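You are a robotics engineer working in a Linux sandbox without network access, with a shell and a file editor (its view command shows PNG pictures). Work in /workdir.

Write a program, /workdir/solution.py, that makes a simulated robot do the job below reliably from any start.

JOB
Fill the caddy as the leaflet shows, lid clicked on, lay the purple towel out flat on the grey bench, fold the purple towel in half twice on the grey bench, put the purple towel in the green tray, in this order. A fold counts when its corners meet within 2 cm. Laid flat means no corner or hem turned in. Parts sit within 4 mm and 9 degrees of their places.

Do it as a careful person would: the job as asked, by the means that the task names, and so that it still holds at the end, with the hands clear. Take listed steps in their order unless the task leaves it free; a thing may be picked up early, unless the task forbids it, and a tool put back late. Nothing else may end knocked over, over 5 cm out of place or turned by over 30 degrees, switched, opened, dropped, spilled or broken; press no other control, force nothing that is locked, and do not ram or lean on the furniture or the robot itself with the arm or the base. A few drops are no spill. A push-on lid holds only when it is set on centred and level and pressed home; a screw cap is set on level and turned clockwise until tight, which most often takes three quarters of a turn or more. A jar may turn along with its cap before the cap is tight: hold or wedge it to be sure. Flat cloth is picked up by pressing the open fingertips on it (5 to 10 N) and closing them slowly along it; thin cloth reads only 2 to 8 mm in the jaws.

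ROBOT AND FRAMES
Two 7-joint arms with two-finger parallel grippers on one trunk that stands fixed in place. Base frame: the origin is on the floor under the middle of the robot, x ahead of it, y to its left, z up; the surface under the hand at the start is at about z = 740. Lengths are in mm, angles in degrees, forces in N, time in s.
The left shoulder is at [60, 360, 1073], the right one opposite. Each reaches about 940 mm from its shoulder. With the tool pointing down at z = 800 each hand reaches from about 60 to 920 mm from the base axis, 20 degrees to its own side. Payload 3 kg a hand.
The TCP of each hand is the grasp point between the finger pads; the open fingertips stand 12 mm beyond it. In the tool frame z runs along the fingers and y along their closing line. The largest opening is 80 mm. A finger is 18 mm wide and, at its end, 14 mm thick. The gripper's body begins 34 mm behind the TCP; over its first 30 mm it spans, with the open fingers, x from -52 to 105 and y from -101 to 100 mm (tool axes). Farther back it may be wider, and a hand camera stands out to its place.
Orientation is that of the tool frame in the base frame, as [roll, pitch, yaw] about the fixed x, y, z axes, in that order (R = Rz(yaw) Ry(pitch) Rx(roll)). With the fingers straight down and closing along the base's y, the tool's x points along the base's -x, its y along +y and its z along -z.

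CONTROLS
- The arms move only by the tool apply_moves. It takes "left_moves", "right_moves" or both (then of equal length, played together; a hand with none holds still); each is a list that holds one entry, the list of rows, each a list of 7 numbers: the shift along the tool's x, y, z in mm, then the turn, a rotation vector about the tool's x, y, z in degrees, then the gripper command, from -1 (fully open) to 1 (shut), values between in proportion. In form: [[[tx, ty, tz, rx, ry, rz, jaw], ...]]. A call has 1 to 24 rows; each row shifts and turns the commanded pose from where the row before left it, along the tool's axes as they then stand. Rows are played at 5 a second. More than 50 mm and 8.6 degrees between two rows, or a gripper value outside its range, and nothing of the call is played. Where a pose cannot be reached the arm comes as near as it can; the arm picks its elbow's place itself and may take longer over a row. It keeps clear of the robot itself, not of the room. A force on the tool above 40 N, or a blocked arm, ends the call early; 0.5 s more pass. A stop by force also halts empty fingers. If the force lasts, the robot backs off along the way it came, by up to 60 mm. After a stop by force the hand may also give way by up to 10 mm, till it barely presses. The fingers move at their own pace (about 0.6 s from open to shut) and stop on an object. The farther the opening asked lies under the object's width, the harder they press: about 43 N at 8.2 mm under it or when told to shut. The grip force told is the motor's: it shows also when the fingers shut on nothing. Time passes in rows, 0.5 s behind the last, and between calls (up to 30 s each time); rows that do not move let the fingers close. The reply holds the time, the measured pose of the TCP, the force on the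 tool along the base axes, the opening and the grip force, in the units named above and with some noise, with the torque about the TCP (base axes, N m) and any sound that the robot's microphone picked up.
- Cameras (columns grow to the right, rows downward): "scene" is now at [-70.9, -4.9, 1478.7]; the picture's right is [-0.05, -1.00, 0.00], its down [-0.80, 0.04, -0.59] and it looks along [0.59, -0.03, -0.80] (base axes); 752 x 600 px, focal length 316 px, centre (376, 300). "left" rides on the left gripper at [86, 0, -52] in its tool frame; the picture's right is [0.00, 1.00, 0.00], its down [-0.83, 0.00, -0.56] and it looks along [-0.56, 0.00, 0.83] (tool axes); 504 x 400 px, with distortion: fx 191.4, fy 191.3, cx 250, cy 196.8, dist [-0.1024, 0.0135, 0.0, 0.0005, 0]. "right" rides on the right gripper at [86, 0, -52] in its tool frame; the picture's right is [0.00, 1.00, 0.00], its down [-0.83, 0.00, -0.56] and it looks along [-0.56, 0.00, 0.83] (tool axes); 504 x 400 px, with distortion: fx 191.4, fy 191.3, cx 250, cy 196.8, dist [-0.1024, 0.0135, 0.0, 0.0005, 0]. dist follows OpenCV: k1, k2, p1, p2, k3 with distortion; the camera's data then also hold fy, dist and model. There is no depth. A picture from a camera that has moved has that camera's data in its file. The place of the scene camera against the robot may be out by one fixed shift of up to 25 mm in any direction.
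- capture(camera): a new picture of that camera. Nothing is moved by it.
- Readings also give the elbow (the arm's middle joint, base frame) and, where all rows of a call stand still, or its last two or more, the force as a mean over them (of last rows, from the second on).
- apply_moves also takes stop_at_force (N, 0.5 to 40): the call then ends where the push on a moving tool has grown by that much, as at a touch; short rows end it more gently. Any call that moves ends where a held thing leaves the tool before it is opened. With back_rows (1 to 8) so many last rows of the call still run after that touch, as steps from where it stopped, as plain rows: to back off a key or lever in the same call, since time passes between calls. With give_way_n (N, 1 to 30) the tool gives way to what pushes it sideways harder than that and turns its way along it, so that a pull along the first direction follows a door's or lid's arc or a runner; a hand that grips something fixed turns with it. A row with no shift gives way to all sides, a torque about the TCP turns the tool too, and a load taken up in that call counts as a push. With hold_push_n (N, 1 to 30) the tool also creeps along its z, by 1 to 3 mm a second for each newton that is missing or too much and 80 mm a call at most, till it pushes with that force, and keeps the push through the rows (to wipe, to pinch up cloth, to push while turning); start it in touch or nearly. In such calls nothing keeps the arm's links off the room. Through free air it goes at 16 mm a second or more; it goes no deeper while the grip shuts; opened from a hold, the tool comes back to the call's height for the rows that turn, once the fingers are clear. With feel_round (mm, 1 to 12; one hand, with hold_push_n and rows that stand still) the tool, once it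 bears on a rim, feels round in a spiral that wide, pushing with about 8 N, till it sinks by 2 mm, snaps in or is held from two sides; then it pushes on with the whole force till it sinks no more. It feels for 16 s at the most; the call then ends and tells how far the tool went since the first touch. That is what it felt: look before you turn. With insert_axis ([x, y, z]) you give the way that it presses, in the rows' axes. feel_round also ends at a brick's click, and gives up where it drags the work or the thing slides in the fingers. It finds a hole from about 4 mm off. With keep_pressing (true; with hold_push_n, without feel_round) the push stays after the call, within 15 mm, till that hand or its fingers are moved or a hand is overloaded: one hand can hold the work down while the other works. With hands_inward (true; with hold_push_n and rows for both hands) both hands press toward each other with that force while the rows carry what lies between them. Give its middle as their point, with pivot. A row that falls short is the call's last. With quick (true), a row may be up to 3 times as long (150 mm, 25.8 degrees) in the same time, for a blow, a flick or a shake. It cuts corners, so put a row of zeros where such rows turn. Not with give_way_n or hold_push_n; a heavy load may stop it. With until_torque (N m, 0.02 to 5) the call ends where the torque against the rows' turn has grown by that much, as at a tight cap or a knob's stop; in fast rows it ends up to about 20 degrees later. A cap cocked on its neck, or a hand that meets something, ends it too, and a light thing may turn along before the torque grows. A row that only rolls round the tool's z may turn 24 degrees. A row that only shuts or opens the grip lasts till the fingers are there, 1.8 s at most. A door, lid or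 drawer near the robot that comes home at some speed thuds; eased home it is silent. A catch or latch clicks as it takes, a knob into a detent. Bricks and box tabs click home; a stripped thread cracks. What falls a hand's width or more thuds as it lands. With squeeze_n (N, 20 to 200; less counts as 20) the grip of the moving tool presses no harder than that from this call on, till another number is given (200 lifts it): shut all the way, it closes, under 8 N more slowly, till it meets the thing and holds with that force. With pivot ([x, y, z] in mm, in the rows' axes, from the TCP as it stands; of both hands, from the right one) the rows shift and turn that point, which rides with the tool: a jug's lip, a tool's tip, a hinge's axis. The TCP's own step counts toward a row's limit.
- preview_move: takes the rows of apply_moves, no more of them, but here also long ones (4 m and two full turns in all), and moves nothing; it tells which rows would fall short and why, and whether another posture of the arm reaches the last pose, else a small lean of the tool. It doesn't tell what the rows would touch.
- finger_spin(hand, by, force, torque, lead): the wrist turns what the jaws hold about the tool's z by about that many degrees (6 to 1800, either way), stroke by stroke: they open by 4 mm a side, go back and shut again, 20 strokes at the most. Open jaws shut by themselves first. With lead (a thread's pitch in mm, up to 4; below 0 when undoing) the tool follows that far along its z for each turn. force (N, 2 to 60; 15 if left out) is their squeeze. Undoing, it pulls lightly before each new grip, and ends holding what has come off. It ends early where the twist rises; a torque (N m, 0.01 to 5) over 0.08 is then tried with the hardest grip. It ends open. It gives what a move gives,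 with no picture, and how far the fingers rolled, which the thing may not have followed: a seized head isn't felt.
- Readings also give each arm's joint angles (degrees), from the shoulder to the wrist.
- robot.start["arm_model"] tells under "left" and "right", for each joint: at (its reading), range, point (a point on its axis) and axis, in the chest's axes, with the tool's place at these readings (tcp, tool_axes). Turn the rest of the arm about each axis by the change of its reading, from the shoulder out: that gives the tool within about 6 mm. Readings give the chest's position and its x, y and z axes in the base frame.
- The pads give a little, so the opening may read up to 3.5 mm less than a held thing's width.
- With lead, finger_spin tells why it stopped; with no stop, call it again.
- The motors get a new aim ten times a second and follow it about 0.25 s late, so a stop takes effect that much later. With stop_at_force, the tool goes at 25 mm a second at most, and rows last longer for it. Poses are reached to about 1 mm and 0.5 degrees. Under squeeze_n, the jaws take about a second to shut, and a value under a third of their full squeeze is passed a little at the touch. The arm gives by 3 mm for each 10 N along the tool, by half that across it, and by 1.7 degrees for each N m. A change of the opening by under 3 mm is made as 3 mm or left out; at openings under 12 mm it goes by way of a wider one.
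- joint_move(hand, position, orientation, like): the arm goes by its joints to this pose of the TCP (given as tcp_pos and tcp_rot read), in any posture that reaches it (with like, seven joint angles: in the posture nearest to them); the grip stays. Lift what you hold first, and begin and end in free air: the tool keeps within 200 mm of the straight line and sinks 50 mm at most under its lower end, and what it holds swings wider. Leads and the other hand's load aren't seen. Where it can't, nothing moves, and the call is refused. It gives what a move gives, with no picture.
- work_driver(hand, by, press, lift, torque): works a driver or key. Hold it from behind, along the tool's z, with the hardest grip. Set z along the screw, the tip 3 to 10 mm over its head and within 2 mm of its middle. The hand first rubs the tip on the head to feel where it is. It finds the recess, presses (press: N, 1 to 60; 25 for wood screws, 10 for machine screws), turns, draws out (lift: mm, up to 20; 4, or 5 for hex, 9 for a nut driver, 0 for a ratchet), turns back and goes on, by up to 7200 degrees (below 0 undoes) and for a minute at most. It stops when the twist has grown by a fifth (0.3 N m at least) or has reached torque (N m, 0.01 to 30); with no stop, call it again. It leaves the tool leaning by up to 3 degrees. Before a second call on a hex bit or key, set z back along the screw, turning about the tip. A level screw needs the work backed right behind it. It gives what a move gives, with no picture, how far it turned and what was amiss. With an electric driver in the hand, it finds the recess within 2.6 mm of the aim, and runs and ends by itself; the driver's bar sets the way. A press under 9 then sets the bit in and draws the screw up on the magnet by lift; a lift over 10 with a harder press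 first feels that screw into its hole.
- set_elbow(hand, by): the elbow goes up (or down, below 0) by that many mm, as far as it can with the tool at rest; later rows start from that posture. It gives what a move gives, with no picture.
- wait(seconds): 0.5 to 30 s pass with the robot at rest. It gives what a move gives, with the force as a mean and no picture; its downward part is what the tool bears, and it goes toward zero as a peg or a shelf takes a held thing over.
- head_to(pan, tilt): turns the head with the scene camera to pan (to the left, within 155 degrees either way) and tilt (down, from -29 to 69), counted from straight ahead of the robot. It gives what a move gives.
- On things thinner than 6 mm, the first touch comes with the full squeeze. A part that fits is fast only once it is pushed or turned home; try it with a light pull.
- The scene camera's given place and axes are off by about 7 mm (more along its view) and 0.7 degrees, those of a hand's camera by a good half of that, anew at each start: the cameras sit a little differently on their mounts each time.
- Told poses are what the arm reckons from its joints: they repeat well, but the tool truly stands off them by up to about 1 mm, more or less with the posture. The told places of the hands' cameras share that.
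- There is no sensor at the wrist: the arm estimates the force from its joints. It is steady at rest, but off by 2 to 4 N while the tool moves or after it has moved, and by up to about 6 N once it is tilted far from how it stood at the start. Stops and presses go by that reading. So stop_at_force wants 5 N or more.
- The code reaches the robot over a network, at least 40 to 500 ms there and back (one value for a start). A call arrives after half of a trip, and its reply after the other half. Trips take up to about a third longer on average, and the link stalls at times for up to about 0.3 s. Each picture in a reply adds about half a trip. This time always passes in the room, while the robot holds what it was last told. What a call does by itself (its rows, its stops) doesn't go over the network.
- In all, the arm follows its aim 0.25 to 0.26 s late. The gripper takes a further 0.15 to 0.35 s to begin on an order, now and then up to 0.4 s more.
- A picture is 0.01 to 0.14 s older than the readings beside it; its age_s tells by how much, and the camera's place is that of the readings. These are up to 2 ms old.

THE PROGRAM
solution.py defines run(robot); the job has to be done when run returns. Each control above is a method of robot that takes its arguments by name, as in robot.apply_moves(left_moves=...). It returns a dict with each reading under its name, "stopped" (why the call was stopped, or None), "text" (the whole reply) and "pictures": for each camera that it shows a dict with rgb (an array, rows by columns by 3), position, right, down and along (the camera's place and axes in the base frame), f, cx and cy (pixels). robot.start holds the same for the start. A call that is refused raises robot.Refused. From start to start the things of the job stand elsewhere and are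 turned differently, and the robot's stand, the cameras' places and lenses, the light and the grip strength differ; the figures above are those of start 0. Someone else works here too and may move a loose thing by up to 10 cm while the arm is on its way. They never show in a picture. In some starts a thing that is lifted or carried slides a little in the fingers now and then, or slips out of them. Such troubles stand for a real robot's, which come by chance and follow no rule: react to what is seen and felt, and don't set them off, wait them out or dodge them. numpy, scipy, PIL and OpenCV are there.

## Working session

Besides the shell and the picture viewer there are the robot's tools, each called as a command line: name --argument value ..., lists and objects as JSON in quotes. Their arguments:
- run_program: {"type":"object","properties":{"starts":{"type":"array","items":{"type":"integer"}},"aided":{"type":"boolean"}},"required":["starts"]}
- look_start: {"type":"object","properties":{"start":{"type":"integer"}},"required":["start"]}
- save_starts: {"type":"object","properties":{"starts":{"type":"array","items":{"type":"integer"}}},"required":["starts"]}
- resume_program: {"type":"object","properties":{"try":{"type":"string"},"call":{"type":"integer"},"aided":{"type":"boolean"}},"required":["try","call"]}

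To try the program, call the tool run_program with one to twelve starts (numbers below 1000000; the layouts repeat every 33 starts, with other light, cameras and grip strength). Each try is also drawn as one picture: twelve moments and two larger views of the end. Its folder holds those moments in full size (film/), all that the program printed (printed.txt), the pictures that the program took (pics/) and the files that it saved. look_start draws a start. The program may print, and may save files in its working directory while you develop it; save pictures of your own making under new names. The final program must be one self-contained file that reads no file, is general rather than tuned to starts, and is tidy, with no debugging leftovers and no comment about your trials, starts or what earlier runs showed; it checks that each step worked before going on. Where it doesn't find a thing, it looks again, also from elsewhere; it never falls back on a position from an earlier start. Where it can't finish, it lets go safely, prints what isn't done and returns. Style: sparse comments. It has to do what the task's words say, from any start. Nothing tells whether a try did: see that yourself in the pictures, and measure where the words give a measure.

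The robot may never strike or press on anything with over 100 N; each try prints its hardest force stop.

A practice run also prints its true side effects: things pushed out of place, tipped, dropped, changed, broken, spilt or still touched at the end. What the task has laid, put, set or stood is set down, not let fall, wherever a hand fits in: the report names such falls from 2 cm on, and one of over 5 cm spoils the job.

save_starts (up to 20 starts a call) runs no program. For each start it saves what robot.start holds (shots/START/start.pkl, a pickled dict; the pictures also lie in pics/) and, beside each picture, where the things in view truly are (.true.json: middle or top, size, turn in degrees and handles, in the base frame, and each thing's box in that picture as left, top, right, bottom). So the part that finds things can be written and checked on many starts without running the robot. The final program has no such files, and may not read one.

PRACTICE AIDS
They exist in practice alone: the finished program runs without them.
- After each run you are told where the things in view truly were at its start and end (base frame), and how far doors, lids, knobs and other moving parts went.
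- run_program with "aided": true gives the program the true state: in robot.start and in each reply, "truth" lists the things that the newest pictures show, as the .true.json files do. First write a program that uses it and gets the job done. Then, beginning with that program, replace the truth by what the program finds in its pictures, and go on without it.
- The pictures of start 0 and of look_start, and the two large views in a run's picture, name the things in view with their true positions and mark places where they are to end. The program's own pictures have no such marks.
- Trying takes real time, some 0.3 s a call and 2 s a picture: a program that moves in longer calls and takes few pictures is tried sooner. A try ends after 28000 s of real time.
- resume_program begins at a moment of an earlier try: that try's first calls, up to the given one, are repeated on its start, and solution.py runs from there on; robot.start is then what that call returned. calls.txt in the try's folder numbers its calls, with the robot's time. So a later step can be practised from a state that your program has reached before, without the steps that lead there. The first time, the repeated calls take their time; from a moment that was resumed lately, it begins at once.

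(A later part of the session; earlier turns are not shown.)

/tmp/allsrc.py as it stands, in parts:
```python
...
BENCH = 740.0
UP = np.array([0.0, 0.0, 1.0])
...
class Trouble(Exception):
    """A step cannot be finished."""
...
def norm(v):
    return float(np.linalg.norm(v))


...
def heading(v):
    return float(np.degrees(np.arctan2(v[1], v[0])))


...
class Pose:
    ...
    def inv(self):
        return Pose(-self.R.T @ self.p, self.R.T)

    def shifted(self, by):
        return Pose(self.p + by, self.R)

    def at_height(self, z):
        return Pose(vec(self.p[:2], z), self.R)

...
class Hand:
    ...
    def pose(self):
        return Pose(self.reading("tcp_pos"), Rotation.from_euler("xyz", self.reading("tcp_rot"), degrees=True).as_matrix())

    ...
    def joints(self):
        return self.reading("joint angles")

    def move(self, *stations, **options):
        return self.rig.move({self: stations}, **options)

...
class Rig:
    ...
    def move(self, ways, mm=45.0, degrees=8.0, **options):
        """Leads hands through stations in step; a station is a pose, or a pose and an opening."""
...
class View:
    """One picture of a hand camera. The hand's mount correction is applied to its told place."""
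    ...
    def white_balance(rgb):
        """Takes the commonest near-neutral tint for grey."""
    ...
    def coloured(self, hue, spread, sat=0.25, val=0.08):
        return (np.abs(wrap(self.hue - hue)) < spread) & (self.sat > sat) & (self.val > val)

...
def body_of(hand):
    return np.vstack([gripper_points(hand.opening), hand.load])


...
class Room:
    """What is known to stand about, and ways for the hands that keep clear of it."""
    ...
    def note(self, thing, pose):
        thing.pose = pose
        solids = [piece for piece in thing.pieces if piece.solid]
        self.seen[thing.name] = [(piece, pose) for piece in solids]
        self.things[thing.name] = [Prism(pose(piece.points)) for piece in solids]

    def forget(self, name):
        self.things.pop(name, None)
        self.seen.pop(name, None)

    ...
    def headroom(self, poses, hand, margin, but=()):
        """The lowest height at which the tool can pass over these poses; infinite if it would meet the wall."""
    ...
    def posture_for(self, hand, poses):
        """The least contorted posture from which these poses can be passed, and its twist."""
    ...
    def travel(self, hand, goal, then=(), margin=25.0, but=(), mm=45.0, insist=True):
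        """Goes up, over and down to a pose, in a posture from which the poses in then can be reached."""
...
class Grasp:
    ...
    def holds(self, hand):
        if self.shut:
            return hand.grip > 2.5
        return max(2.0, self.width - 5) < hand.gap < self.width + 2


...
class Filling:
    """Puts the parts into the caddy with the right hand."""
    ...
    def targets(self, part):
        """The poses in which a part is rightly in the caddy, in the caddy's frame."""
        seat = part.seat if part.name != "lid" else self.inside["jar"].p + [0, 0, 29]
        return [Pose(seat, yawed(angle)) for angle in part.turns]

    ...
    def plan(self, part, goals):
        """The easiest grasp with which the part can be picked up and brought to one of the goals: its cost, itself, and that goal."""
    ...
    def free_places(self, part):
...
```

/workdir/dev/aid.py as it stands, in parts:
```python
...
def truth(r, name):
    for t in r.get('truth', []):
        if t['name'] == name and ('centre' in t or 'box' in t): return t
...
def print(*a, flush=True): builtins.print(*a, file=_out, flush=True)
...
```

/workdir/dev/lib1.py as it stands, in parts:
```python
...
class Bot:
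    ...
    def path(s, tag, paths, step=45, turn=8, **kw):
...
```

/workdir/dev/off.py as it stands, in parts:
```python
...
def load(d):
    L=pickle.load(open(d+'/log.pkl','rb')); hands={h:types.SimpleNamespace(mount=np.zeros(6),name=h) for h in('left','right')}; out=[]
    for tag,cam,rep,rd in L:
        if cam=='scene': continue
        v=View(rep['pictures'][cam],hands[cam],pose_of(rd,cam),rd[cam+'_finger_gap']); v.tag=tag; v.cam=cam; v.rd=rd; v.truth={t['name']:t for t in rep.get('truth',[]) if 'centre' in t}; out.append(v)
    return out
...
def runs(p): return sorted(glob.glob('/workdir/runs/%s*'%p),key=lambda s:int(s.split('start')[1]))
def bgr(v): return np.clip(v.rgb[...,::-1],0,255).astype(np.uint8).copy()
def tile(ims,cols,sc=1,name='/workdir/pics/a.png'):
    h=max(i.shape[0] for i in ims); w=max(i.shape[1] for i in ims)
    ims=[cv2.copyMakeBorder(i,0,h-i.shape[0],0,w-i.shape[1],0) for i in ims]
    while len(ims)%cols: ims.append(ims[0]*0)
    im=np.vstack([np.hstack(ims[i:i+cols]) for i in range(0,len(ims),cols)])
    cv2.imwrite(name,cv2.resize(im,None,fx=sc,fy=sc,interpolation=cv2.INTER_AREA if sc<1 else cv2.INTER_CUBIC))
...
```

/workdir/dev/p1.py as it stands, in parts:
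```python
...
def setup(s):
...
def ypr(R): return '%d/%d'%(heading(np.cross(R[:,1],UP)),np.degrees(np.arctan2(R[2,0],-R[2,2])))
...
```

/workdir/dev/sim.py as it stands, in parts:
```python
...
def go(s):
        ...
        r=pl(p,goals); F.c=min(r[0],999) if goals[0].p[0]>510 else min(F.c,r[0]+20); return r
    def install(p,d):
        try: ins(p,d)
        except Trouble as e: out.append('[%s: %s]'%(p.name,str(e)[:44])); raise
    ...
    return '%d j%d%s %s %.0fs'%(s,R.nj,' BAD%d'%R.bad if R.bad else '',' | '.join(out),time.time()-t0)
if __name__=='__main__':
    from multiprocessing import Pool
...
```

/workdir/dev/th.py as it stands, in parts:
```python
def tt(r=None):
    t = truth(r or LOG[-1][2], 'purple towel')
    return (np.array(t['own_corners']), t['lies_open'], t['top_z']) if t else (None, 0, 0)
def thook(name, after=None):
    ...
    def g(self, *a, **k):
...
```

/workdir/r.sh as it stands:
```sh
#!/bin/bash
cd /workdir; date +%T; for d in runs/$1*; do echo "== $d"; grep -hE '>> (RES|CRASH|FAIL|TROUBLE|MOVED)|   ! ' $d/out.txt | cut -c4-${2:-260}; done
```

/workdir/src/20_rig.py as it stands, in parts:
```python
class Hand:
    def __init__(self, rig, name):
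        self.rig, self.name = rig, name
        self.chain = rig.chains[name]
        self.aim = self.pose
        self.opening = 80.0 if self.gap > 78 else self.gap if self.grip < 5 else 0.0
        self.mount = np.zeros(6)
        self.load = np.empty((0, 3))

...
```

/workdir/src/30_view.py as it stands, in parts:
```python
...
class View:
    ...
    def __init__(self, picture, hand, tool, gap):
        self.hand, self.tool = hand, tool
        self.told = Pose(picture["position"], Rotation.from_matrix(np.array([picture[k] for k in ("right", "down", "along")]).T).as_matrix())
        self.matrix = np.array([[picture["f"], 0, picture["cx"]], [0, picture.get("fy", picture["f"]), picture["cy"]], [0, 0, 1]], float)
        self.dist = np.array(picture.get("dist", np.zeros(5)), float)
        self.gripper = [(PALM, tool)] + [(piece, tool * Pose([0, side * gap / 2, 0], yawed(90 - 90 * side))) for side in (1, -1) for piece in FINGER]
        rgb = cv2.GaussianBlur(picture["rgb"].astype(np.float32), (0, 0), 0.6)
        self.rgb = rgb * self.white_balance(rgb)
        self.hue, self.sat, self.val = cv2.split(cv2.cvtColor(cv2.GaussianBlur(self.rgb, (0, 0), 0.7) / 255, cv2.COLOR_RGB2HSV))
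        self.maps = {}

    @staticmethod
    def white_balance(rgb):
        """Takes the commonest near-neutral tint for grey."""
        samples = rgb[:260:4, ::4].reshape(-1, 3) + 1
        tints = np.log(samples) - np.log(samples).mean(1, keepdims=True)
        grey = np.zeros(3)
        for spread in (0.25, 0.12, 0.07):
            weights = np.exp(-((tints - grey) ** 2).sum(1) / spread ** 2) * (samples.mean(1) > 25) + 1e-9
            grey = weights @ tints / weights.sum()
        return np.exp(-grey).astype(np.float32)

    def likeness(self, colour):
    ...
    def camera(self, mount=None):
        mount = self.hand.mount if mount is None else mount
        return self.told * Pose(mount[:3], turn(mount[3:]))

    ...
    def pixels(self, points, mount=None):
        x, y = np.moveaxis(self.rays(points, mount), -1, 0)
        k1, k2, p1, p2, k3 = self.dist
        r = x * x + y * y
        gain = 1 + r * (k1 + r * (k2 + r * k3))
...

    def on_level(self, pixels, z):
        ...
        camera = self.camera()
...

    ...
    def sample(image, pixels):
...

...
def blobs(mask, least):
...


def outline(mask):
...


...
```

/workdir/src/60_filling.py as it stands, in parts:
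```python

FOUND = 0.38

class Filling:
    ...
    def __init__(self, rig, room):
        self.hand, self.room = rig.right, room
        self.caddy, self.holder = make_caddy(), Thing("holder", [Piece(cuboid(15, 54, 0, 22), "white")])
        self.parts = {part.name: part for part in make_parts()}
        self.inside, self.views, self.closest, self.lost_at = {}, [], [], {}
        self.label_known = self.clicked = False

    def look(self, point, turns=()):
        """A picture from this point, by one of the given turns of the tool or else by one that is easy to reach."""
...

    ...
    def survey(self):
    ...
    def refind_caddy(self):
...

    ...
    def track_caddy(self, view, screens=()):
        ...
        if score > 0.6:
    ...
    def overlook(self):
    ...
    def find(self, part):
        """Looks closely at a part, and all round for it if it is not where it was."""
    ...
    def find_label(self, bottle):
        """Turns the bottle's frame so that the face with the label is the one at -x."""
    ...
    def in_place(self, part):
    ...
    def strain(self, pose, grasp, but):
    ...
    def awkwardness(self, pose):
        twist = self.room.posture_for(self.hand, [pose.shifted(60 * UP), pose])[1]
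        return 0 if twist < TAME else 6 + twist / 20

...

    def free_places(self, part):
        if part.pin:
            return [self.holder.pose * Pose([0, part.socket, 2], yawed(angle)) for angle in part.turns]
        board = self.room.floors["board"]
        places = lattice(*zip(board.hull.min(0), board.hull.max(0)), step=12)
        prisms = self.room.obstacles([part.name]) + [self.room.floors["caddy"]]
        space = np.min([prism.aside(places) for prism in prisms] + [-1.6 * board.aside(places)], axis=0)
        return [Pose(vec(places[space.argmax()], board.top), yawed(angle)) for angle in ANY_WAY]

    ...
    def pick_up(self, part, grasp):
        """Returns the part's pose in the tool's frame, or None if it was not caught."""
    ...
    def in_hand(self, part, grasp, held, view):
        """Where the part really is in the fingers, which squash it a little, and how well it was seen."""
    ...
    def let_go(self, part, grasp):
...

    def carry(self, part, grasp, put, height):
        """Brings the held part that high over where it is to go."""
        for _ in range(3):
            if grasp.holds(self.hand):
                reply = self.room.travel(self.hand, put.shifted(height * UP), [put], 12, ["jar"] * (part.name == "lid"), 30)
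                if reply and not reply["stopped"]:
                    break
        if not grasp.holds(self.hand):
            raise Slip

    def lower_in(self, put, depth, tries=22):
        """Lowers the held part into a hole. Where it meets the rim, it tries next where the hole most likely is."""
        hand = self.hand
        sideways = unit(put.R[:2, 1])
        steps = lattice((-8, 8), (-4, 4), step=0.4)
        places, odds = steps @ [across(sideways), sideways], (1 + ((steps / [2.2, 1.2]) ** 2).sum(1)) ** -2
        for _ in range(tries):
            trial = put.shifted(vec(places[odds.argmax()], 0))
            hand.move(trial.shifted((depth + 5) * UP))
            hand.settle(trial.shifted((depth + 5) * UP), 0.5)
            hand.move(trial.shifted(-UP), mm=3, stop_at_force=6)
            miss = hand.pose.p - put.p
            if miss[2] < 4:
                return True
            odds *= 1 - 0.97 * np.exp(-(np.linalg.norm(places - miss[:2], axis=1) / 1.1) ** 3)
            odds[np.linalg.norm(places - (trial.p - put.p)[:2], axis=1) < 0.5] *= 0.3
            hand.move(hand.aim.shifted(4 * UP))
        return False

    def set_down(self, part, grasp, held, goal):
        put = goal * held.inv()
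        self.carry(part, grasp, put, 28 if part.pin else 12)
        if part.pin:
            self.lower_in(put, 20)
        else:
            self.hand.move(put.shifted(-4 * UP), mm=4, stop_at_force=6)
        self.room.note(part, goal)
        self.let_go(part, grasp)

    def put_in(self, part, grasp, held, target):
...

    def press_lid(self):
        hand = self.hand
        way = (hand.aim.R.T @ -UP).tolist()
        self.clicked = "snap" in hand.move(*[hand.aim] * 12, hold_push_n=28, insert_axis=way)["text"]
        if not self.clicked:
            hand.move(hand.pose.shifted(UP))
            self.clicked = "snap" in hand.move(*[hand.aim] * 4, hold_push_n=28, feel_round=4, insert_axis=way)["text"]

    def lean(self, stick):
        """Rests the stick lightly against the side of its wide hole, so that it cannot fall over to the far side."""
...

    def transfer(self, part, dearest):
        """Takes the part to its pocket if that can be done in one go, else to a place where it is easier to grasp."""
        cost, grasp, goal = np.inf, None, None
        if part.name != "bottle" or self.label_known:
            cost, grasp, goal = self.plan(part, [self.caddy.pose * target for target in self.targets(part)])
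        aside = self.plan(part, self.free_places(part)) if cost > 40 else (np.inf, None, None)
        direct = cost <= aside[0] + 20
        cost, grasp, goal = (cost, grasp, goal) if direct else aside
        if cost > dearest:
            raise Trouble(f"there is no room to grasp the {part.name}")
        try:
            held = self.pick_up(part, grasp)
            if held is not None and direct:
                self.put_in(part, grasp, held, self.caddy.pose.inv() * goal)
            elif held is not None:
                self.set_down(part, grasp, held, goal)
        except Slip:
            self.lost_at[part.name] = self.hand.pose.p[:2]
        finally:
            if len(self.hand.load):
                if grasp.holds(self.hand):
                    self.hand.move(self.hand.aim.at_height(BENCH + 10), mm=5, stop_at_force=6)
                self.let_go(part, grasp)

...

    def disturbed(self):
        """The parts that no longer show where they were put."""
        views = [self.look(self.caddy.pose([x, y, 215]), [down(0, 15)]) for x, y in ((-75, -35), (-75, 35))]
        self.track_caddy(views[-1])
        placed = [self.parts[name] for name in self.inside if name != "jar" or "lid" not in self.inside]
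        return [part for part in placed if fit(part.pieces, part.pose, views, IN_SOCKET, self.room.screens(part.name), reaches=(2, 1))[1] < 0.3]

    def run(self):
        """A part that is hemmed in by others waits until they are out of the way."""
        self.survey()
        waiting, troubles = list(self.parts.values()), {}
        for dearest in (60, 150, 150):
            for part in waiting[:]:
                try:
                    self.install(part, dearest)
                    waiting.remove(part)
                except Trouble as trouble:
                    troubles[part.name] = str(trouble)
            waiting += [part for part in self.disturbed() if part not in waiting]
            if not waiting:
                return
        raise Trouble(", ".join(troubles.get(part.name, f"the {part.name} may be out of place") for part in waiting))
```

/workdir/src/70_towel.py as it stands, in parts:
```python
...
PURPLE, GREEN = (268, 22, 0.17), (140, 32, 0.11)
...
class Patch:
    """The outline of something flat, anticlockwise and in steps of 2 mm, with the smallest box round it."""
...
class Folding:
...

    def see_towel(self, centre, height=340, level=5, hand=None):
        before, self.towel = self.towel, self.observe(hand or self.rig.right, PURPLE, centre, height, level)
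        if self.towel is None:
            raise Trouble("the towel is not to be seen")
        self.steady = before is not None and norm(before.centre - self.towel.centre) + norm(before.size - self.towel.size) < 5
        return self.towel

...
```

run_program --starts '[100,109]' --aided true

```text
start 100: the program ran to its end; ended at 473 s after 222 calls; force stops 0; side effects: none; picture: runs/048_start100/film.png
truly, at the start (base frame, mm): hand cream jar middle [460.0, -186.0, 765.0], turned -140.0 degrees; nail oil bottle middle [390.0, -272.0, 781.0], turned 7.0 degrees; sanding block middle [296.0, -214.0, 760.0], turned -22.0 degrees; nail file middle [316.0, -275.0, 805.0], turned -90.0 degrees; cuticle stick middle [316.0, -312.0, 805.0], turned -90.0 degrees; dotting pen middle [318.0, -352.0, 806.0], turned -90.0 degrees; dusting brush middle [474.0, -287.0, 787.0], turned 163.0 degrees; cream jar lid middle [388.0, -213.0, 754.0], turned -90.0 degrees; purple towel middle [444.0, 48.0, 754.0], its own corners [[460.0, 60.0, 743.0], [557.0, -28.0, 746.0], [390.0, -109.0, 743.0], [326.0, 146.0, 743.0]], 48% lying open; grey bench top [648.0, 52.0, 740.0], turned -90.0 degrees; green tray top [421.0, 373.0, 744.0], turned -103.0 degrees; caddy leaflet middle [795.0, 15.0, 873.0], turned -105.0 degrees; wooden caddy middle [558.0, -253.0, 762.0], turned -90.0 degrees; caddy work board middle [453.0, -253.0, 755.0], turned -90.0 degrees; green tray middle [421.0, 373.0, 749.0], turned -103.0 degrees; pink t-shirt middle [762.0, 485.0, 775.0], its own corners (two of the hem, then the upper outer ends) [[786.0, 425.0, 741.0], [739.0, 476.0, 741.0], [772.0, 593.0, 741.0], [801.0, 510.0, 741.0]], the middle of its top edge [784.0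, 501.0, 817.0], 17% lying open
truly, at the end (base frame, mm): hand cream jar middle [460.0, -186.0, 765.0], turned -140.0 degrees; nail oil bottle middle [390.0, -272.0, 781.0], turned 7.0 degrees; sanding block middle [296.0, -214.0, 760.0], turned -22.0 degrees; nail file middle [316.0, -275.0, 805.0], turned -90.0 degrees; dusting brush middle [474.0, -287.0, 787.0], turned 163.0 degrees; cream jar lid middle [388.0, -213.0, 754.0], turned -90.0 degrees; purple towel middle [425.0, 39.0, 746.0], its own corners [[350.0, 178.0, 743.0], [351.0, -101.0, 746.0], [345.0, -100.0, 753.0], [342.0, 175.0, 750.0]], 52% lying open; grey bench top [648.0, 52.0, 740.0], turned -90.0 degrees; green tray top [421.0, 373.0, 744.0], turned -103.0 degrees; green tray middle [421.0, 373.0, 749.0], turned -103.0 degrees; caddy leaflet middle [795.0, 15.0, 873.0], turned -105.0 degrees; wooden caddy middle [558.0, -253.0, 762.0], turned -90.0 degrees; caddy work board middle [453.0, -253.0, 755.0], turned -90.0 degrees; collector work board middle [631.0, 52.0, 534.0], turned -90.0 degrees; pink t-shirt middle [762.0, 485.0, 775.0], its own corners (two of the hem, then the upper outer ends) [[786.0, 425.0, 741.0], [739.0, 476.0, 741.0], [772.0, 593.0, 741.0], [801.0, 510.0, 741.0]], the middle of its top edge [784.0, 501.0, 817.0], 17% lying open

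start 109: the program ran to its end; ended at 608 s after 270 calls; force stops 0; side effects: none; picture: runs/048_start109/film.png
truly, at the start (base frame, mm): hand cream jar middle [453.0, -173.0, 765.0], turned -90.0 degrees; nail oil bottle middle [477.0, -251.0, 781.0], turned 44.0 degrees; sanding block middle [292.0, -179.0, 760.0], turned 28.0 degrees; nail file middle [316.0, -275.0, 805.0], turned -90.0 degrees; cuticle stick middle [317.0, -312.0, 805.0], turned -90.0 degrees; dotting pen middle [318.0, -352.0, 806.0], turned -90.0 degrees; dusting brush middle [403.0, -303.0, 787.0], turned -35.0 degrees; cream jar lid middle [388.0, -213.0, 754.0], turned -90.0 degrees; purple towel middle [444.0, 48.0, 754.0], its own corners [[460.0, 60.0, 743.0], [557.0, -28.0, 746.0], [390.0, -109.0, 743.0], [325.0, 146.0, 743.0]], 48% lying open; grey bench top [648.0, 52.0, 740.0], turned -90.0 degrees; green tray top [469.0, 380.0, 744.0], turned -99.0 degrees; wooden caddy middle [558.0, -253.0, 762.0], turned -90.0 degrees; green tray middle [469.0, 380.0, 749.0], turned -99.0 degrees; caddy work board middle [453.0, -253.0, 755.0], turned -90.0 degrees; laundry bin middle [857.0, -408.0, 770.0], turned -93.0 degrees; caddy leaflet middle [796.0, -27.0, 873.0], turned -106.0 degrees
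truly, at the end (base frame, mm): hand cream jar middle [453.0, -173.0, 765.0], turned -90.0 degrees; nail oil bottle middle [477.0, -251.0, 781.0], turned 44.0 degrees; sanding block middle [292.0, -179.0, 760.0], turned 28.0 degrees; nail file middle [316.0, -275.0, 805.0], turned -90.0 degrees; cuticle stick middle [317.0, -312.0, 805.0], turned -90.0 degrees; dotting pen middle [318.0, -352.0, 806.0], turned -90.0 degrees; dusting brush middle [403.0, -303.0, 787.0], turned -35.0 degrees; cream jar lid middle [388.0, -213.0, 754.0], turned -90.0 degrees; purple towel middle [431.0, 35.0, 746.0], its own corners [[352.0, 172.0, 743.0], [359.0, -107.0, 744.0], [353.0, -106.0, 749.0], [348.0, 171.0, 748.0]], 53% lying open; grey bench top [648.0, 52.0, 740.0], turned -90.0 degrees; green tray top [469.0, 380.0, 744.0], turned -99.0 degrees; green tray middle [469.0, 380.0, 749.0], turned -99.0 degrees; caddy leaflet middle [796.0, -27.0, 873.0], turned -106.0 degrees; wooden caddy middle [558.0, -253.0, 762.0], turned -90.0 degrees; caddy work board middle [453.0, -253.0, 755.0], turned -90.0 degrees; pink t-shirt middle [762.0, 486.0, 775.0], its own corners (two of the hem, then the upper outer ends) [[786.0, 426.0, 741.0], [739.0, 476.0, 741.0], [772.0, 593.0, 741.0], [800.0, 510.0, 741.0]], the middle of its top edge [783.0, 502.0, 817.0], 17% lying open
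```

```bash
cd /workdir && ./r.sh 048
```

```text
03:34:49
== runs/048_start100
RES sp1[4.6,4.6] {e:-9} held [13,-9][2,-9] END [13,-9] [4,-10] top 19 [170,285]
RES sp1[4.2,4.2] {e:-5} held [12,-17][-9,-19] END [13,-17] [-9,-18] top 20 [172,292]
MOVED
FAIL x pinch Slip() [45.2, 44.5]
RES sp1[4.2,4.6] {e:-12} END [-333,6] [-337,-4] top 7 [335,277]
RES sp0 {e:-7} held [8,-3][8,-9] END [8,-3] [7,-9] top 20 [170,284]
! stopped in row 11 (left hand): the held thing left the tool
FAIL spread pinch Slip() [2.7, 4.2]
FAIL spread Slip() [2.7, 4.2]
MOVED
FAIL x pinch Slip() [44.5, 45.2]
RES sp2[4.6,4.2] {e:-14} END [-335,5] [-336,-3] top 7 [335,277]
RES sp0 {e:-3} held [-6,1][-9,-3] END [-6,1] [-8,-3] top 22 [177,285]
== runs/048_start109
! stopped in row 3 (left hand): the held thing left the tool
FAIL x pinch Slip() [0.0, 7.2]
RES sp1[4.5,4.5] {e:-9,o:30} END [-295,3] [-332,3] top 24 [327,282]
RES sp1[4.2,4.2] {e:-5,o:30} held [-7,2][-6,2] END [-7,2] [-6,2] top 14 [172,285]
! stopped in row 3 (left hand): the held thing left the tool
FAIL x pinch Slip() [0.0, 2.8]
RES sp1[4.8,4.5] {e:-12,o:30} END [-296,0] [-330,2] top 19 [324,280]
RES sp1[4.8,3.5] {e:-9,o:60} held [-5,5][11,6] END [-5,5] [11,6] top 17 [171,285]
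! stopped in row 11 (left hand): the held thing left the tool
RES sp1[3.5,6.0][3.2,4.5] {e:-5,o:60} held [-12,10][10,7] END [-10,9] [10,7] top 21 [174,286]
! stopped in row 18 (right hand): the held thing left the tool
RES sp2[3.2,4.8][3.5,4.5] {e:-12,o:60} held [-6,1][-4,-1] END [-6,1] [-4,-1] top 24 [177,285]
```

```bash
cd /workdir/dev; cat > /tmp/d.py <<'E'
import sys; sys.path.insert(0,'/workdir/dev')
from shapes import *
import p1
from p1 import ypr
def prep(s,ins):
    F=p1.setup(s)
    for n in ins:
        p=F.parts[n]; F.inside[n]=F.targets(p)[0]; F.room.note(p,F.caddy.pose*F.inside[n])
    return F
def cost(F):
    b=F.parts['block']; d=F.plan(b,[F.caddy.pose*t for t in F.targets(b)]); a=F.plan(b,F.free_places(b))
    return '%d/%d'%(min(d[0],999),min(a[0],999))
def go(s):
    F=prep(s,['jar','lid']); b=F.parts['block']
    if b.pose is None: return ''
    c=cost(F)
    if min(map(int,c.split('/')))<45: return '%d %s'%(s,c)
    out='\n%d block %s y%d wall %d: %s'%(s,(b.pose.p-F.caddy.pose.p).round(),heading(b.pose.R[:,0]),F.room.wall,c)
    for rm in (['brush'],['bottle'],['pen'],['stick','file'],['stick','file','pen'],['brush','bottle']):
        F=prep(s,['jar','lid'])
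        for n in rm: F.room.forget(n)
        out+=' -%s %s'%(','.join(rm),cost(F))
    return out+'\n'
from multiprocessing import Pool
print(*Pool(2).map(go,range(33)))
for ins in (['stick','file'],['stick','file','pen'],['bottle'],['brush'],['bottle','pen']):
    F=prep(1,['jar','lid']+ins); F.room.note(F.parts['block'],F.free_places(F.parts['block'])[0]); print(ins,cost(F))
E
time python3 /tmp/d.py
```

```text
0 11/1 1 28/15 2 32/25 3 11/4 4 14/2 
5 block [-122. -254.   -8.] y-91 wall -543: 89/81 -brush 46/56 -bottle 89/93 -pen 89/81 -stick,file 89/81 -stick,file,pen 89/81 -brush,bottle 46/58
 6 3/1 7 13/1 8 14/1 9 16/7 10 11/7 11 12/1 12 16/3 
13 block [-231. -180.   -8.] y-79 wall -543: 45/45 -brush 40/29 -bottle 45/45 -pen 28/24 -stick,file 45/45 -stick,file,pen 28/24 -brush,bottle 40/26
 14 3/2  16 9/5 17 10/6 18 11/3 19 22/11 20 10/7 21 5/4 
22 block [-294.  -67.   -8.] y178 wall -643: 999/999 -brush 999/999 -bottle 999/999 -pen 33/22 -stick,file 999/75 -stick,file,pen 28/22 -brush,bottle 999/999
 23 5/0 
24 block [-230. -226.   -8.] y100 wall -543: 63/45 -brush 61/45 -bottle 63/45 -pen 63/45 -stick,file 63/45 -stick,file,pen 63/45 -brush,bottle 61/45
 25 3/3 26 9/3 27 15/8 28 40/33 29 23/22 30 9/6 
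31 block [-299. -115.   -8.] y166 wall -543: 999/999 -brush 999/999 -bottle 999/999 -pen 999/999 -stick,file 999/999 -stick,file,pen 30/30 -brush,bottle 999/999
 32 35/20
['stick', 'file'] 11/3
['stick', 'file', 'pen'] 11/3
['bottle'] 14/9
['brush'] 20/5
['bottle', 'pen'] 14/9
real	0m35.860s
user	0m55.219s
sys	0m0.376s
```

```bash
cd /workdir && python3 - <<'E'
s=open('src/60_filling.py').read()
s=s.replace('''    def free_places(self, part):
        if part.pin:''','''    def free_places(self, part, shunned=()):
        if part.pin:''')
s=s.replace('''        space = np.min([prism.aside(places) for prism in prisms] + [-1.6 * board.aside(places)], axis=0)
''','''        spaces = [prism.aside(places) for prism in prisms] + [np.linalg.norm(places - other.pose.p[:2], axis=1) - 170 for other in shunned]
        space = np.min(spaces + [-1.6 * board.aside(places)], axis=0)
''')
a=s.index('    def transfer(self'); b=s.index('    def disturbed(self')
s=s[:a]+'''    def transfer(self, part, grasp, goal, for_good):
        try:
            held = self.pick_up(part, grasp)
            if held is not None and for_good:
                self.put_in(part, grasp, held, self.caddy.pose.inv() * goal)
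            elif held is not None:
                self.set_down(part, grasp, held, goal)
        except Slip:
            self.lost_at[part.name] = self.hand.pose.p[:2]
        finally:
            if len(self.hand.load):
                if grasp.holds(self.hand):
                    self.hand.move(self.hand.aim.at_height(BENCH + 10), mm=5, stop_at_force=6)
                self.let_go(part, grasp)

    def make_room(self, part):
        """Takes the nearest loose thing away from a part that is hemmed in. A pin can only go into the caddy."""
        distances = {other: norm(other.pose.p - part.pose.p) for other in self.parts.values()
                     if other is not part and other.name in self.room.seen and other.name not in self.inside and other not in self.cleared}
        other = min(distances, key=distances.get, default=None)
        if other is None or distances[other] > 170:
            return False
        self.cleared.add(other)
        if other.pin:
            self.install(other)
        else:
            self.find(other)
            cost, grasp, goal = self.plan(other, self.free_places(other, [part]))
            if cost < EASY:
                self.transfer(other, grasp, goal, False)
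        return True

    def install(self, part):
        """Takes the part to its pocket if that can be done in one go, else first to a place where it is easier to grasp."""
        if part.name == "lid" and "jar" not in self.inside:
            raise Trouble("the jar is not in the caddy")
        self.overlook()
        detour = 20
        for tries_left in range(8, -1, -1):
            self.find(part)
            if part.name == "bottle" and part.pose.tilt < 30 and not self.label_known:
                self.find_label(part)
            if self.in_place(part):
                self.inside[part.name] = self.caddy.pose.inv() * part.pose
                return
            direct = aside = np.inf, None, None
            if part.name != "bottle" or self.label_known:
                direct = self.plan(part, [self.caddy.pose * target for target in self.targets(part)])
            if direct[0] > 40:
                aside = self.plan(part, self.free_places(part))
            for_good = direct[0] <= aside[0] + detour
            cost, grasp, goal = direct if for_good else aside
            if tries_left and not (cost > EASY and self.make_room(part)):
                if grasp is None:
                    raise Trouble(f"there is no room to grasp the {part.name}")
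                self.transfer(part, grasp, goal, for_good)
                detour += 0 if for_good else 80
        raise Trouble(f"the {part.name} does not sit in its place")

'''+s[b:]
a=s.index('    def run(self')
s=s[:a]+'''    def run(self):
        self.survey()
        waiting, troubles = list(self.parts.values()), {}
        for _ in range(3):
            for part in waiting[:]:
                try:
                    self.install(part)
                    waiting.remove(part)
                except Trouble as trouble:
                    troubles[part.name] = str(trouble)
            waiting += [part for part in self.disturbed() if part not in waiting]
            if not waiting:
                return
        raise Trouble(", ".join(troubles.get(part.name, f"the {part.name} may be out of place") for part in waiting))
'''
s=s.replace("FOUND = 0.38","FOUND, EASY = 0.38, 60").replace("self.inside, self.views, self.closest, self.lost_at = {}, [], [], {}","self.inside, self.views, self.closest, self.lost_at, self.cleared = {}, [], [], {}, set()")
open('src/60_filling.py','w').write(s)
s=open('dev/sim.py').read()
s=s.replace("""    def install(p,d):
        try: ins(p,d)""","""    mr=F.make_room
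    F.make_room=lambda p:(out.append('ROOM for '+p.name),mr(p))[1]
    def install(p):
        try: ins(p)""").replace("Pool(4)","Pool(2)")
open('dev/sim.py','w').write(s)
E
cd dev; time python3 sim.py 5 22 24 31 13 28
```

```text
5 j4 ROOM for block | block c46 -91/-29 w70 13s
22 j7 ROOM for block | ROOM for block | pen c23 0/0 | block c33 -92/42 w24 12smultiprocessing.pool.RemoteTraceback: 
"""
Traceback (most recent call last):
  File "/workdir/dev/sim.py", line 46, in go
    try: F.room.park(F.hand.rig.left); F.run(); F.room.park(F.hand)
                                       ~~~~~^^
  File "/tmp/allsrc.py", line 1320, in run
    self.install(part)
    ~~~~~~~~~~~~^^^^^^
  File "/workdir/dev/sim.py", line 42, in install
    try: ins(p)
         ~~~^^^
  File "/tmp/allsrc.py", line 1287, in install
    self.find(part)
    ~~~~~~~~~^^^^^^
  File "/tmp/allsrc.py", line 1021, in find
    for pose in self.candidates(part, views):
                ~~~~~~~~~~~~~~~^^^^^^^^^^^^^
  File "/tmp/allsrc.py", line 997, in candidates
    found.append(part.search(views, room, part.upright(), STANDING))
                 ~~~~~~~~~~~^^^^^^^^^^^^^^^^^^^^^^^^^^^^^^^^^^^^^^^
  File "/tmp/allsrc.py", line 754, in search
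    maps[colour, height] = evidence(colour, height)
                           ~~~~~~~~^^^^^^^^^^^^^^^^
  File "/tmp/allsrc.py", line 743, in evidence
    pixels = view.pixels(np.dstack([grid, floor + height]))
             ^^^^^^^^^^^
AttributeError: 'types.SimpleNamespace' object has no attribute 'pixels'
"""

The above exception was the direct cause of the following exception:

Traceback (most recent call last):
  File "/workdir/dev/sim.py", line 51, in <module>
    for l in Pool(2).imap(go,[int(a) for a in sys.argv[1:]] or [s for s in range(33) if s!=15]): print(l,flush=True)
             ~~~~~~~~~~~~^^^^^^^^^^^^^^^^^^^^^^^^^^^^^^^^^^^^^^^^^^^^^^^^^^^^^^^^^^^^^^^^^^^^^^
AttributeError: 'types.SimpleNamespace' object has no attribute 'pixels'

real	0m32.944s
user	1m3.990s
sys	0m0.331s
```

```bash
cd /workdir/dev; cat > /tmp/d.py <<'E'
import sys; sys.path.insert(0,'/workdir/dev')
import sim
from sim import *
_t=Filling.transfer
def tr(self,part,g,goal,fg):
    if part.name=='block': print('block',fg,ypr((part.pose*g.tool).R),g.width,g.tool.p,ypr((goal*g.tool).R),goal.p)
    try: _t(self,part,g,goal,fg)
    except Trouble as e: print(part.name,e); raise SystemExit
Filling.transfer=tr
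_tr=Room.travel
def trv(self,hand,goal,then=(),margin=25.,but=(),*a,**k):
    try: return _tr(self,hand,goal,then,margin,but,*a,**k)
    except Trouble:
        if len(hand.load): print('from',hand.aim.p,ypr(hand.aim.R),hand.joints.round(),'to',goal.p,ypr(goal.R),self.headroom([hand.aim]*2,hand,margin,but),self.headroom([goal],hand,margin,but),self.posture_for(hand,[goal,*then]),hand.aim(body_of(hand))[:,1].min()-self.wall)
        raise
Room.travel=trv
print(go(int(sys.argv[1])))
E
python3 /tmp/d.py 24
```

```text
block True 100/42 70 [ 0.   0.  30.4] 180/42 [ 538. -313.  764.]
from [ 479.8 -270.  1053.1] 0/0 [ 12. -19.  -0. 142.  -0.  57.  12.] to [ 538.  -313.   812.4] 180/42 802.5025484232716 818.1398751656774 (array([ 79.9,  43.8, -59.8, 140.8, 154.4,  25.4,  67.8]), np.float64(101.55081894849246)) 171.0
from [ 479.8 -270.  1053.1] 0/0 [ 12. -19.  -0. 142.  -0.  57.  12.] to [ 538.  -313.   812.4] 180/42 802.5025484232716 818.1398751656774 (array([ 79.9,  43.8, -59.8, 140.8, 154.4,  25.4,  67.8]), np.float64(101.55081894849246)) 171.0
block the right hand cannot reach [ 538. -313.  812.]
```

```bash
cd /workdir && python3 - <<'E'
s=open('src/60_filling.py').read()
a=s.index('    def set_down(self'); b=s.index('    def press_lid(self')
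s=s[:a]+'''    def set_down(self, part, grasp, held, goals):
        """Puts the held part at the first of these places that can be reached."""
        for goal in goals:
            put = goal * held.inv()
            if self.carry(part, grasp, put, 28 if part.pin else 12):
                if part.pin and goal.tilt < 30:
                    self.lower_in(put, 20)
                else:
                    self.hand.move(put.shifted(-4 * UP), mm=4, stop_at_force=6)
                self.room.note(part, goal)
                return self.let_go(part, grasp)

    def put_in(self, part, grasp, held, target):
        """Returns whether the part has gone in and is let go."""
        hand, room = self.hand, self.room
        if part.pin:
            seen, score = self.in_hand(part, grasp, held, hand.look())
            held = seen if score > 0.3 else held
        for _ in range(3):
            if not self.carry(part, grasp, self.caddy.pose * target * held.inv(), 14 if part.name == "lid" else part.depth + (20 if part.pin else 6)):
                return False
            view = hand.look()
            if self.track_caddy(view, [(piece, view.tool * held) for piece in part.pieces if piece.solid]):
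                break
            self.refind_caddy()
        else:
            return False
        seen, score = self.in_hand(part, grasp, held, view)
        if score > 0.3 and part.name != "stick" and (part.pin or norm(seen.p - held.p) > 1.5):
            held = seen
        put = self.caddy.pose * target * held.inv()
        if part.name == "lid":
            self.lower_in(put, 9, 1)
            self.press_lid()
        elif not self.lower_in(put, part.depth):
            return False
        if not grasp.holds(hand):
            raise Slip
        if part.name == "stick":
            self.lean(hand.pose * held)
        self.inside[part.name] = target
        room.note(part, self.caddy.pose * target)
        self.let_go(part, grasp)
        return True

'''+s[b:]
a=s.index('    def carry(self'); b=s.index('    def lower_in(self')
s=s[:a]+'''    def carry(self, part, grasp, put, height):
        """Brings the held part that high over where it is to go, and tells whether it got there."""
        for _ in range(3):
            if not grasp.holds(self.hand):
                raise Slip
            try:
                reply = self.room.travel(self.hand, put.shifted(height * UP), [put], 12, ["jar"] * (part.name == "lid"), 30)
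            except Trouble:
                break
            if reply and not reply["stopped"] and grasp.holds(self.hand):
                return True
        return False

'''+s[b:]
s=s.replace('''        try:
            held = self.pick_up(part, grasp)
            if held is not None and for_good:
                self.put_in(part, grasp, held, self.caddy.pose.inv() * goal)
            elif held is not None:
                self.set_down(part, grasp, held, goal)
''','''        origin = part.pose
        try:
            held = self.pick_up(part, grasp)
            if held is not None and not (for_good and self.put_in(part, grasp, held, self.caddy.pose.inv() * goal)):
                places = [] if not for_good else sorted(self.free_places(part), key=lambda place: self.strain(place * held.inv(), grasp, [part.name]))
                self.set_down(part, grasp, held, (places[:3] or [goal]) + [origin])
''')
s=s.replace("6 + twist / 20","4 + twist / 9").replace("detour = 20\n","detour = 12\n")
open('src/60_filling.py','w').write(s)
E
cd dev; (timeout 570 python3 sim.py 24 31 13 28 5 22 1 2 32 29 19)
```

```text
24 j5 BAD1 block c68 100/42 w70 | block c22 -15/12 w24 9s
31 j6 ROOM for block | ROOM for block | ROOM for block | brush c22 -6/12 | ROOM for block | block c37 166/-29 w70 | WITHDRAW 16s
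13 j5 BAD1 block c51 101/12 w70 | WITHDRAW 9s
28 j5 block c40 -80/-29 w70 9s
5 j4 ROOM for block | block c52 -91/-29 w70 9s
22 j7 ROOM for block | ROOM for block | pen c39 0/0 | block c33 -92/42 w24 11s
1 j3 block c33 -22/0 w24 10s
2 j5 block c37 -17/0 w24 10s
32 j4 block c35 -42/32 w24 6s
29 j4 block c23 50/22 w70 9s
19 j4 block c22 100/42 w24 9s
```

```bash
cd /workdir/dev && cat > /tmp/v.py <<'E'
import sys; sys.path.insert(0,'/workdir/dev')
from off import *
V=load('/workdir/runs/048_start100'); ims=[]
for k,v in enumerate(V):
    if 'x pinch unmoved' in v.tag and len(ims)<8:
        im=np.clip(bgr(v)*1.3,0,255).astype(np.uint8); m=v.coloured(*PURPLE); cv2.drawContours(im,cv2.findContours(m.astype(np.uint8),cv2.RETR_LIST,cv2.CHAIN_APPROX_NONE)[0],-1,(0,255,255),1)
        cv2.putText(im,'%d %s'%(k,v.hand.name),(4,16),0,.5,(0,255,0),1); ims.append(im)
tile(ims[2:6],4,.7)
E
python3 /tmp/v.py; cat off.py
```

```text
"""offline helpers"""
import glob,pickle,types,sys
src=''.join(open(f).read() for f in sorted(glob.glob('/workdir/src/*.py')))
open('/tmp/allsrc.py','w').write(src); sys.path.insert(0,'/tmp')
from allsrc import *
def pose_of(rd,h): return Pose(rd[h+'_tcp_pos'],Rotation.from_euler('xyz',rd[h+'_tcp_rot'],degrees=True).as_matrix())
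def load(d):
    L=pickle.load(open(d+'/log.pkl','rb')); hands={h:types.SimpleNamespace(mount=np.zeros(6),name=h) for h in('left','right')}; out=[]
    for tag,cam,rep,rd in L:
        if cam=='scene': continue
        v=View(rep['pictures'][cam],hands[cam],pose_of(rd,cam),rd[cam+'_finger_gap']); v.tag=tag; v.cam=cam; v.rd=rd; v.truth={t['name']:t for t in rep.get('truth',[]) if 'centre' in t}; out.append(v)
    return out
def start_views(s):
    st=pickle.load(open('/workdir/shots/%d/start.pkl'%s,'rb'))
    return [View(st['pictures'][h],types.SimpleNamespace(mount=np.zeros(6),name=h),pose_of(st,h),80) for h in('left','right')]
TRUTH=pickle.load(open('/workdir/truth.pkl','rb'))
def runs(p): return sorted(glob.glob('/workdir/runs/%s*'%p),key=lambda s:int(s.split('start')[1]))
def bgr(v): return np.clip(v.rgb[...,::-1],0,255).astype(np.uint8).copy()
def tile(ims,cols,sc=1,name='/workdir/pics/a.png'):
    h=max(i.shape[0] for i in ims); w=max(i.shape[1] for i in ims)
    ims=[cv2.copyMakeBorder(i,0,h-i.shape[0],0,w-i.shape[1],0) for i in ims]
    while len(ims)%cols: ims.append(ims[0]*0)
    im=np.vstack([np.hstack(ims[i:i+cols]) for i in range(0,len(ims),cols)])
    cv2.imwrite(name,cv2.resize(im,None,fx=sc,fy=sc,interpolation=cv2.INTER_AREA if sc<1 else cv2.INTER_CUBIC))
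np.set_printoptions(precision=1,suppress=True,linewidth=200)
```

View /workdir/pics/a.png

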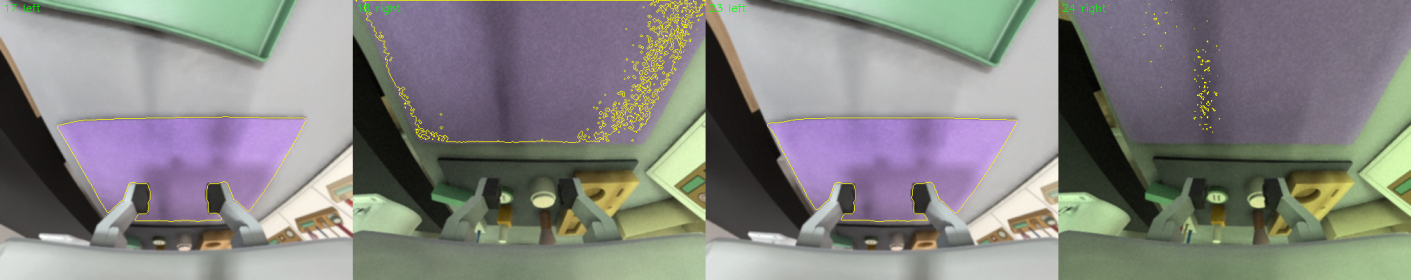

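```bash
cd /workdir/dev && cat > /tmp/v.py <<'E'
import sys; sys.path.insert(0,'/workdir/dev')
from off import *
np.set_printoptions(precision=3)
for d in ['048_start100','045_start5','045_start13','045_start15','044_start9']:
    L=pickle.load(open('/workdir/runs/'+d+'/log.pkl','rb'))
    for c in ('right','left'):
        G=np.array([np.log(View.white_balance(cv2.GaussianBlur(r['pictures'][c]['rgb'].astype(np.float32),(0,0),.6))) for t,cam,r,rd in L if cam==c])
        B=[]
        for t,cam,r,rd in L:
            if cam==c:
                m=np.log(np.median(r['pictures'][c]['rgb'][345:395,150:350].reshape(-1,3),0)+1.); B.append(m.mean()-m)
        B=np.array(B); m=np.median(G,0); e=np.abs(G-m).max(1)
        print(d,c,len(G),m,'first',G[0],'dev 50/90/max',np.percentile(e,[50,90,100]),'body-est',np.median(B-G,0),np.percentile(np.abs(B-np.median(B,0)).max(1),[50,90,100]))
E
python3 /tmp/v.py
```

```text
048_start100 right 29 [-0.015  0.003  0.008] first [-0.024  0.003  0.02 ] dev 50/90/max [0.008 0.109 0.15 ] body-est [ 0.006 -0.005  0.018] [0.017 0.036 0.044]
048_start100 left 10 [-0.081  0.019  0.062] first [-0.079  0.017  0.062] dev 50/90/max [0.001 0.001 0.002] body-est [-0.001 -0.019  0.023] [0.007 0.013 0.031]
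045_start5 right 98 [ 0.05   0.019 -0.069] first [ 0.042  0.017 -0.059] dev 50/90/max [0.007 0.022 0.027] body-est [-0.002 -0.006  0.007] [0.005 0.025 0.048]
045_start5 left 6 [ 0.05   0.014 -0.065] first [ 0.049  0.014 -0.063] dev 50/90/max [0.003 0.005 0.006] body-est [-0.001 -0.003  0.005] [0.008 0.019 0.022]
045_start13 right 67 [-0.022  0.006  0.015] first [-0.028  0.005  0.023] dev 50/90/max [0.005 0.012 0.027] body-est [ 0.001 -0.002  0.001] [0.003 0.028 0.045]
045_start13 left 6 [ 0.019  0.025 -0.044] first [ 0.019  0.025 -0.044] dev 50/90/max [0.002 0.004 0.005] body-est [-0.005  0.003  0.012] [0.02  0.024 0.024]
045_start15 right 80 [ 0.05   0.008 -0.058] first [ 0.042  0.007 -0.049] dev 50/90/max [0.005 0.015 0.04 ] body-est [-0.043 -0.006  0.048] [0.03  0.077 0.153]
045_start15 left 6 [ 0.069  0.    -0.071] first [ 0.069  0.    -0.069] dev 50/90/max [0.004 0.007 0.009] body-est [-0.003 -0.003  0.01 ] [0.007 0.02  0.023]
044_start9 right 53 [-0.009 -0.003  0.012] first [-0.015 -0.004  0.019] dev 50/90/max [0.004 0.016 0.026] body-est [-0.002 -0.002  0.004] [0.006 0.037 0.047]
044_start9 left 15 [-0.044 -0.002  0.046] first [-0.04  -0.003  0.042] dev 50/90/max [0.004 0.005 0.01 ] body-est [-0.019 -0.001  0.019] [0.021 0.03  0.032]
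```

```bash
cd /workdir && python3 - <<'E'
s=open('src/30_view.py').read()
s=s.replace("        self.rgb = rgb * self.white_balance(rgb)\n","        hand.casts.append(self.colour_cast(rgb))\n        self.rgb = rgb / np.exp(np.median(hand.casts, axis=0)).astype(np.float32)\n")
s=s.replace("def white_balance(rgb):","def colour_cast(rgb):").replace("        return np.exp(-grey).astype(np.float32)\n","        return grey\n")
open('src/30_view.py','w').write(s)
s=open('src/20_rig.py').read()
s=s.replace("        self.mount = np.zeros(6)\n","        self.mount, self.casts = np.zeros(6), []\n")
open('src/20_rig.py','w').write(s)
s=open('dev/off.py').read()
s=s.replace("mount=np.zeros(6),","mount=np.zeros(6),casts=[],")
open('dev/off.py','w').write(s)
E
cd dev; cat > s1.py <<'E'
from off import *
def rect(v,c,half=(110,165),z=8,sc=1.):
    g=np.stack(np.meshgrid(np.arange(half[1],-half[1],-1/sc),np.arange(-half[0],half[0],1/sc)),-1)[...,::-1]+c
    return v.sample(v.rgb,v.pixels(np.dstack([g,np.full(g.shape[:2],740+z)])))
def strips(pats,lo=(.45,.6)):
    for p in pats:
      for d in runs(p):
        for v in load(d):
            t=v.truth.get('purple towel')
            if 'see_towel' in v.tag and t and lo[0]<t['lies_open']<lo[1] and v.camera().p[2]<1050:
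                b=blobs(v.coloured(*PURPLE),1500)
                if b: yield d,v,Patch(v.on_level(outline(b[0]),748)),np.array(t['own_corners'])
if __name__=='__main__':
    ims=[]
    for d,v,P,c in strips(['046','048']):
        if P.size[0]>200: continue
        e=(c[:,:2]-c[1,:2])@P.axes; im=rect(v,P.centre)[...,1]; m=np.median(im[60:160,60:270])
        im=cv2.cvtColor(np.clip((im/m-.55)*330,0,255).astype(np.uint8),cv2.COLOR_GRAY2BGR)
        cv2.putText(im,'L%s R%s'%((e[3]-e[0]).round(),e[2].round()),(30,120),0,.55,(0,0,255),1); ims.append(im)
    tile(ims[:12],4)
E
python3 s1.py
```

```text
(no output)
```

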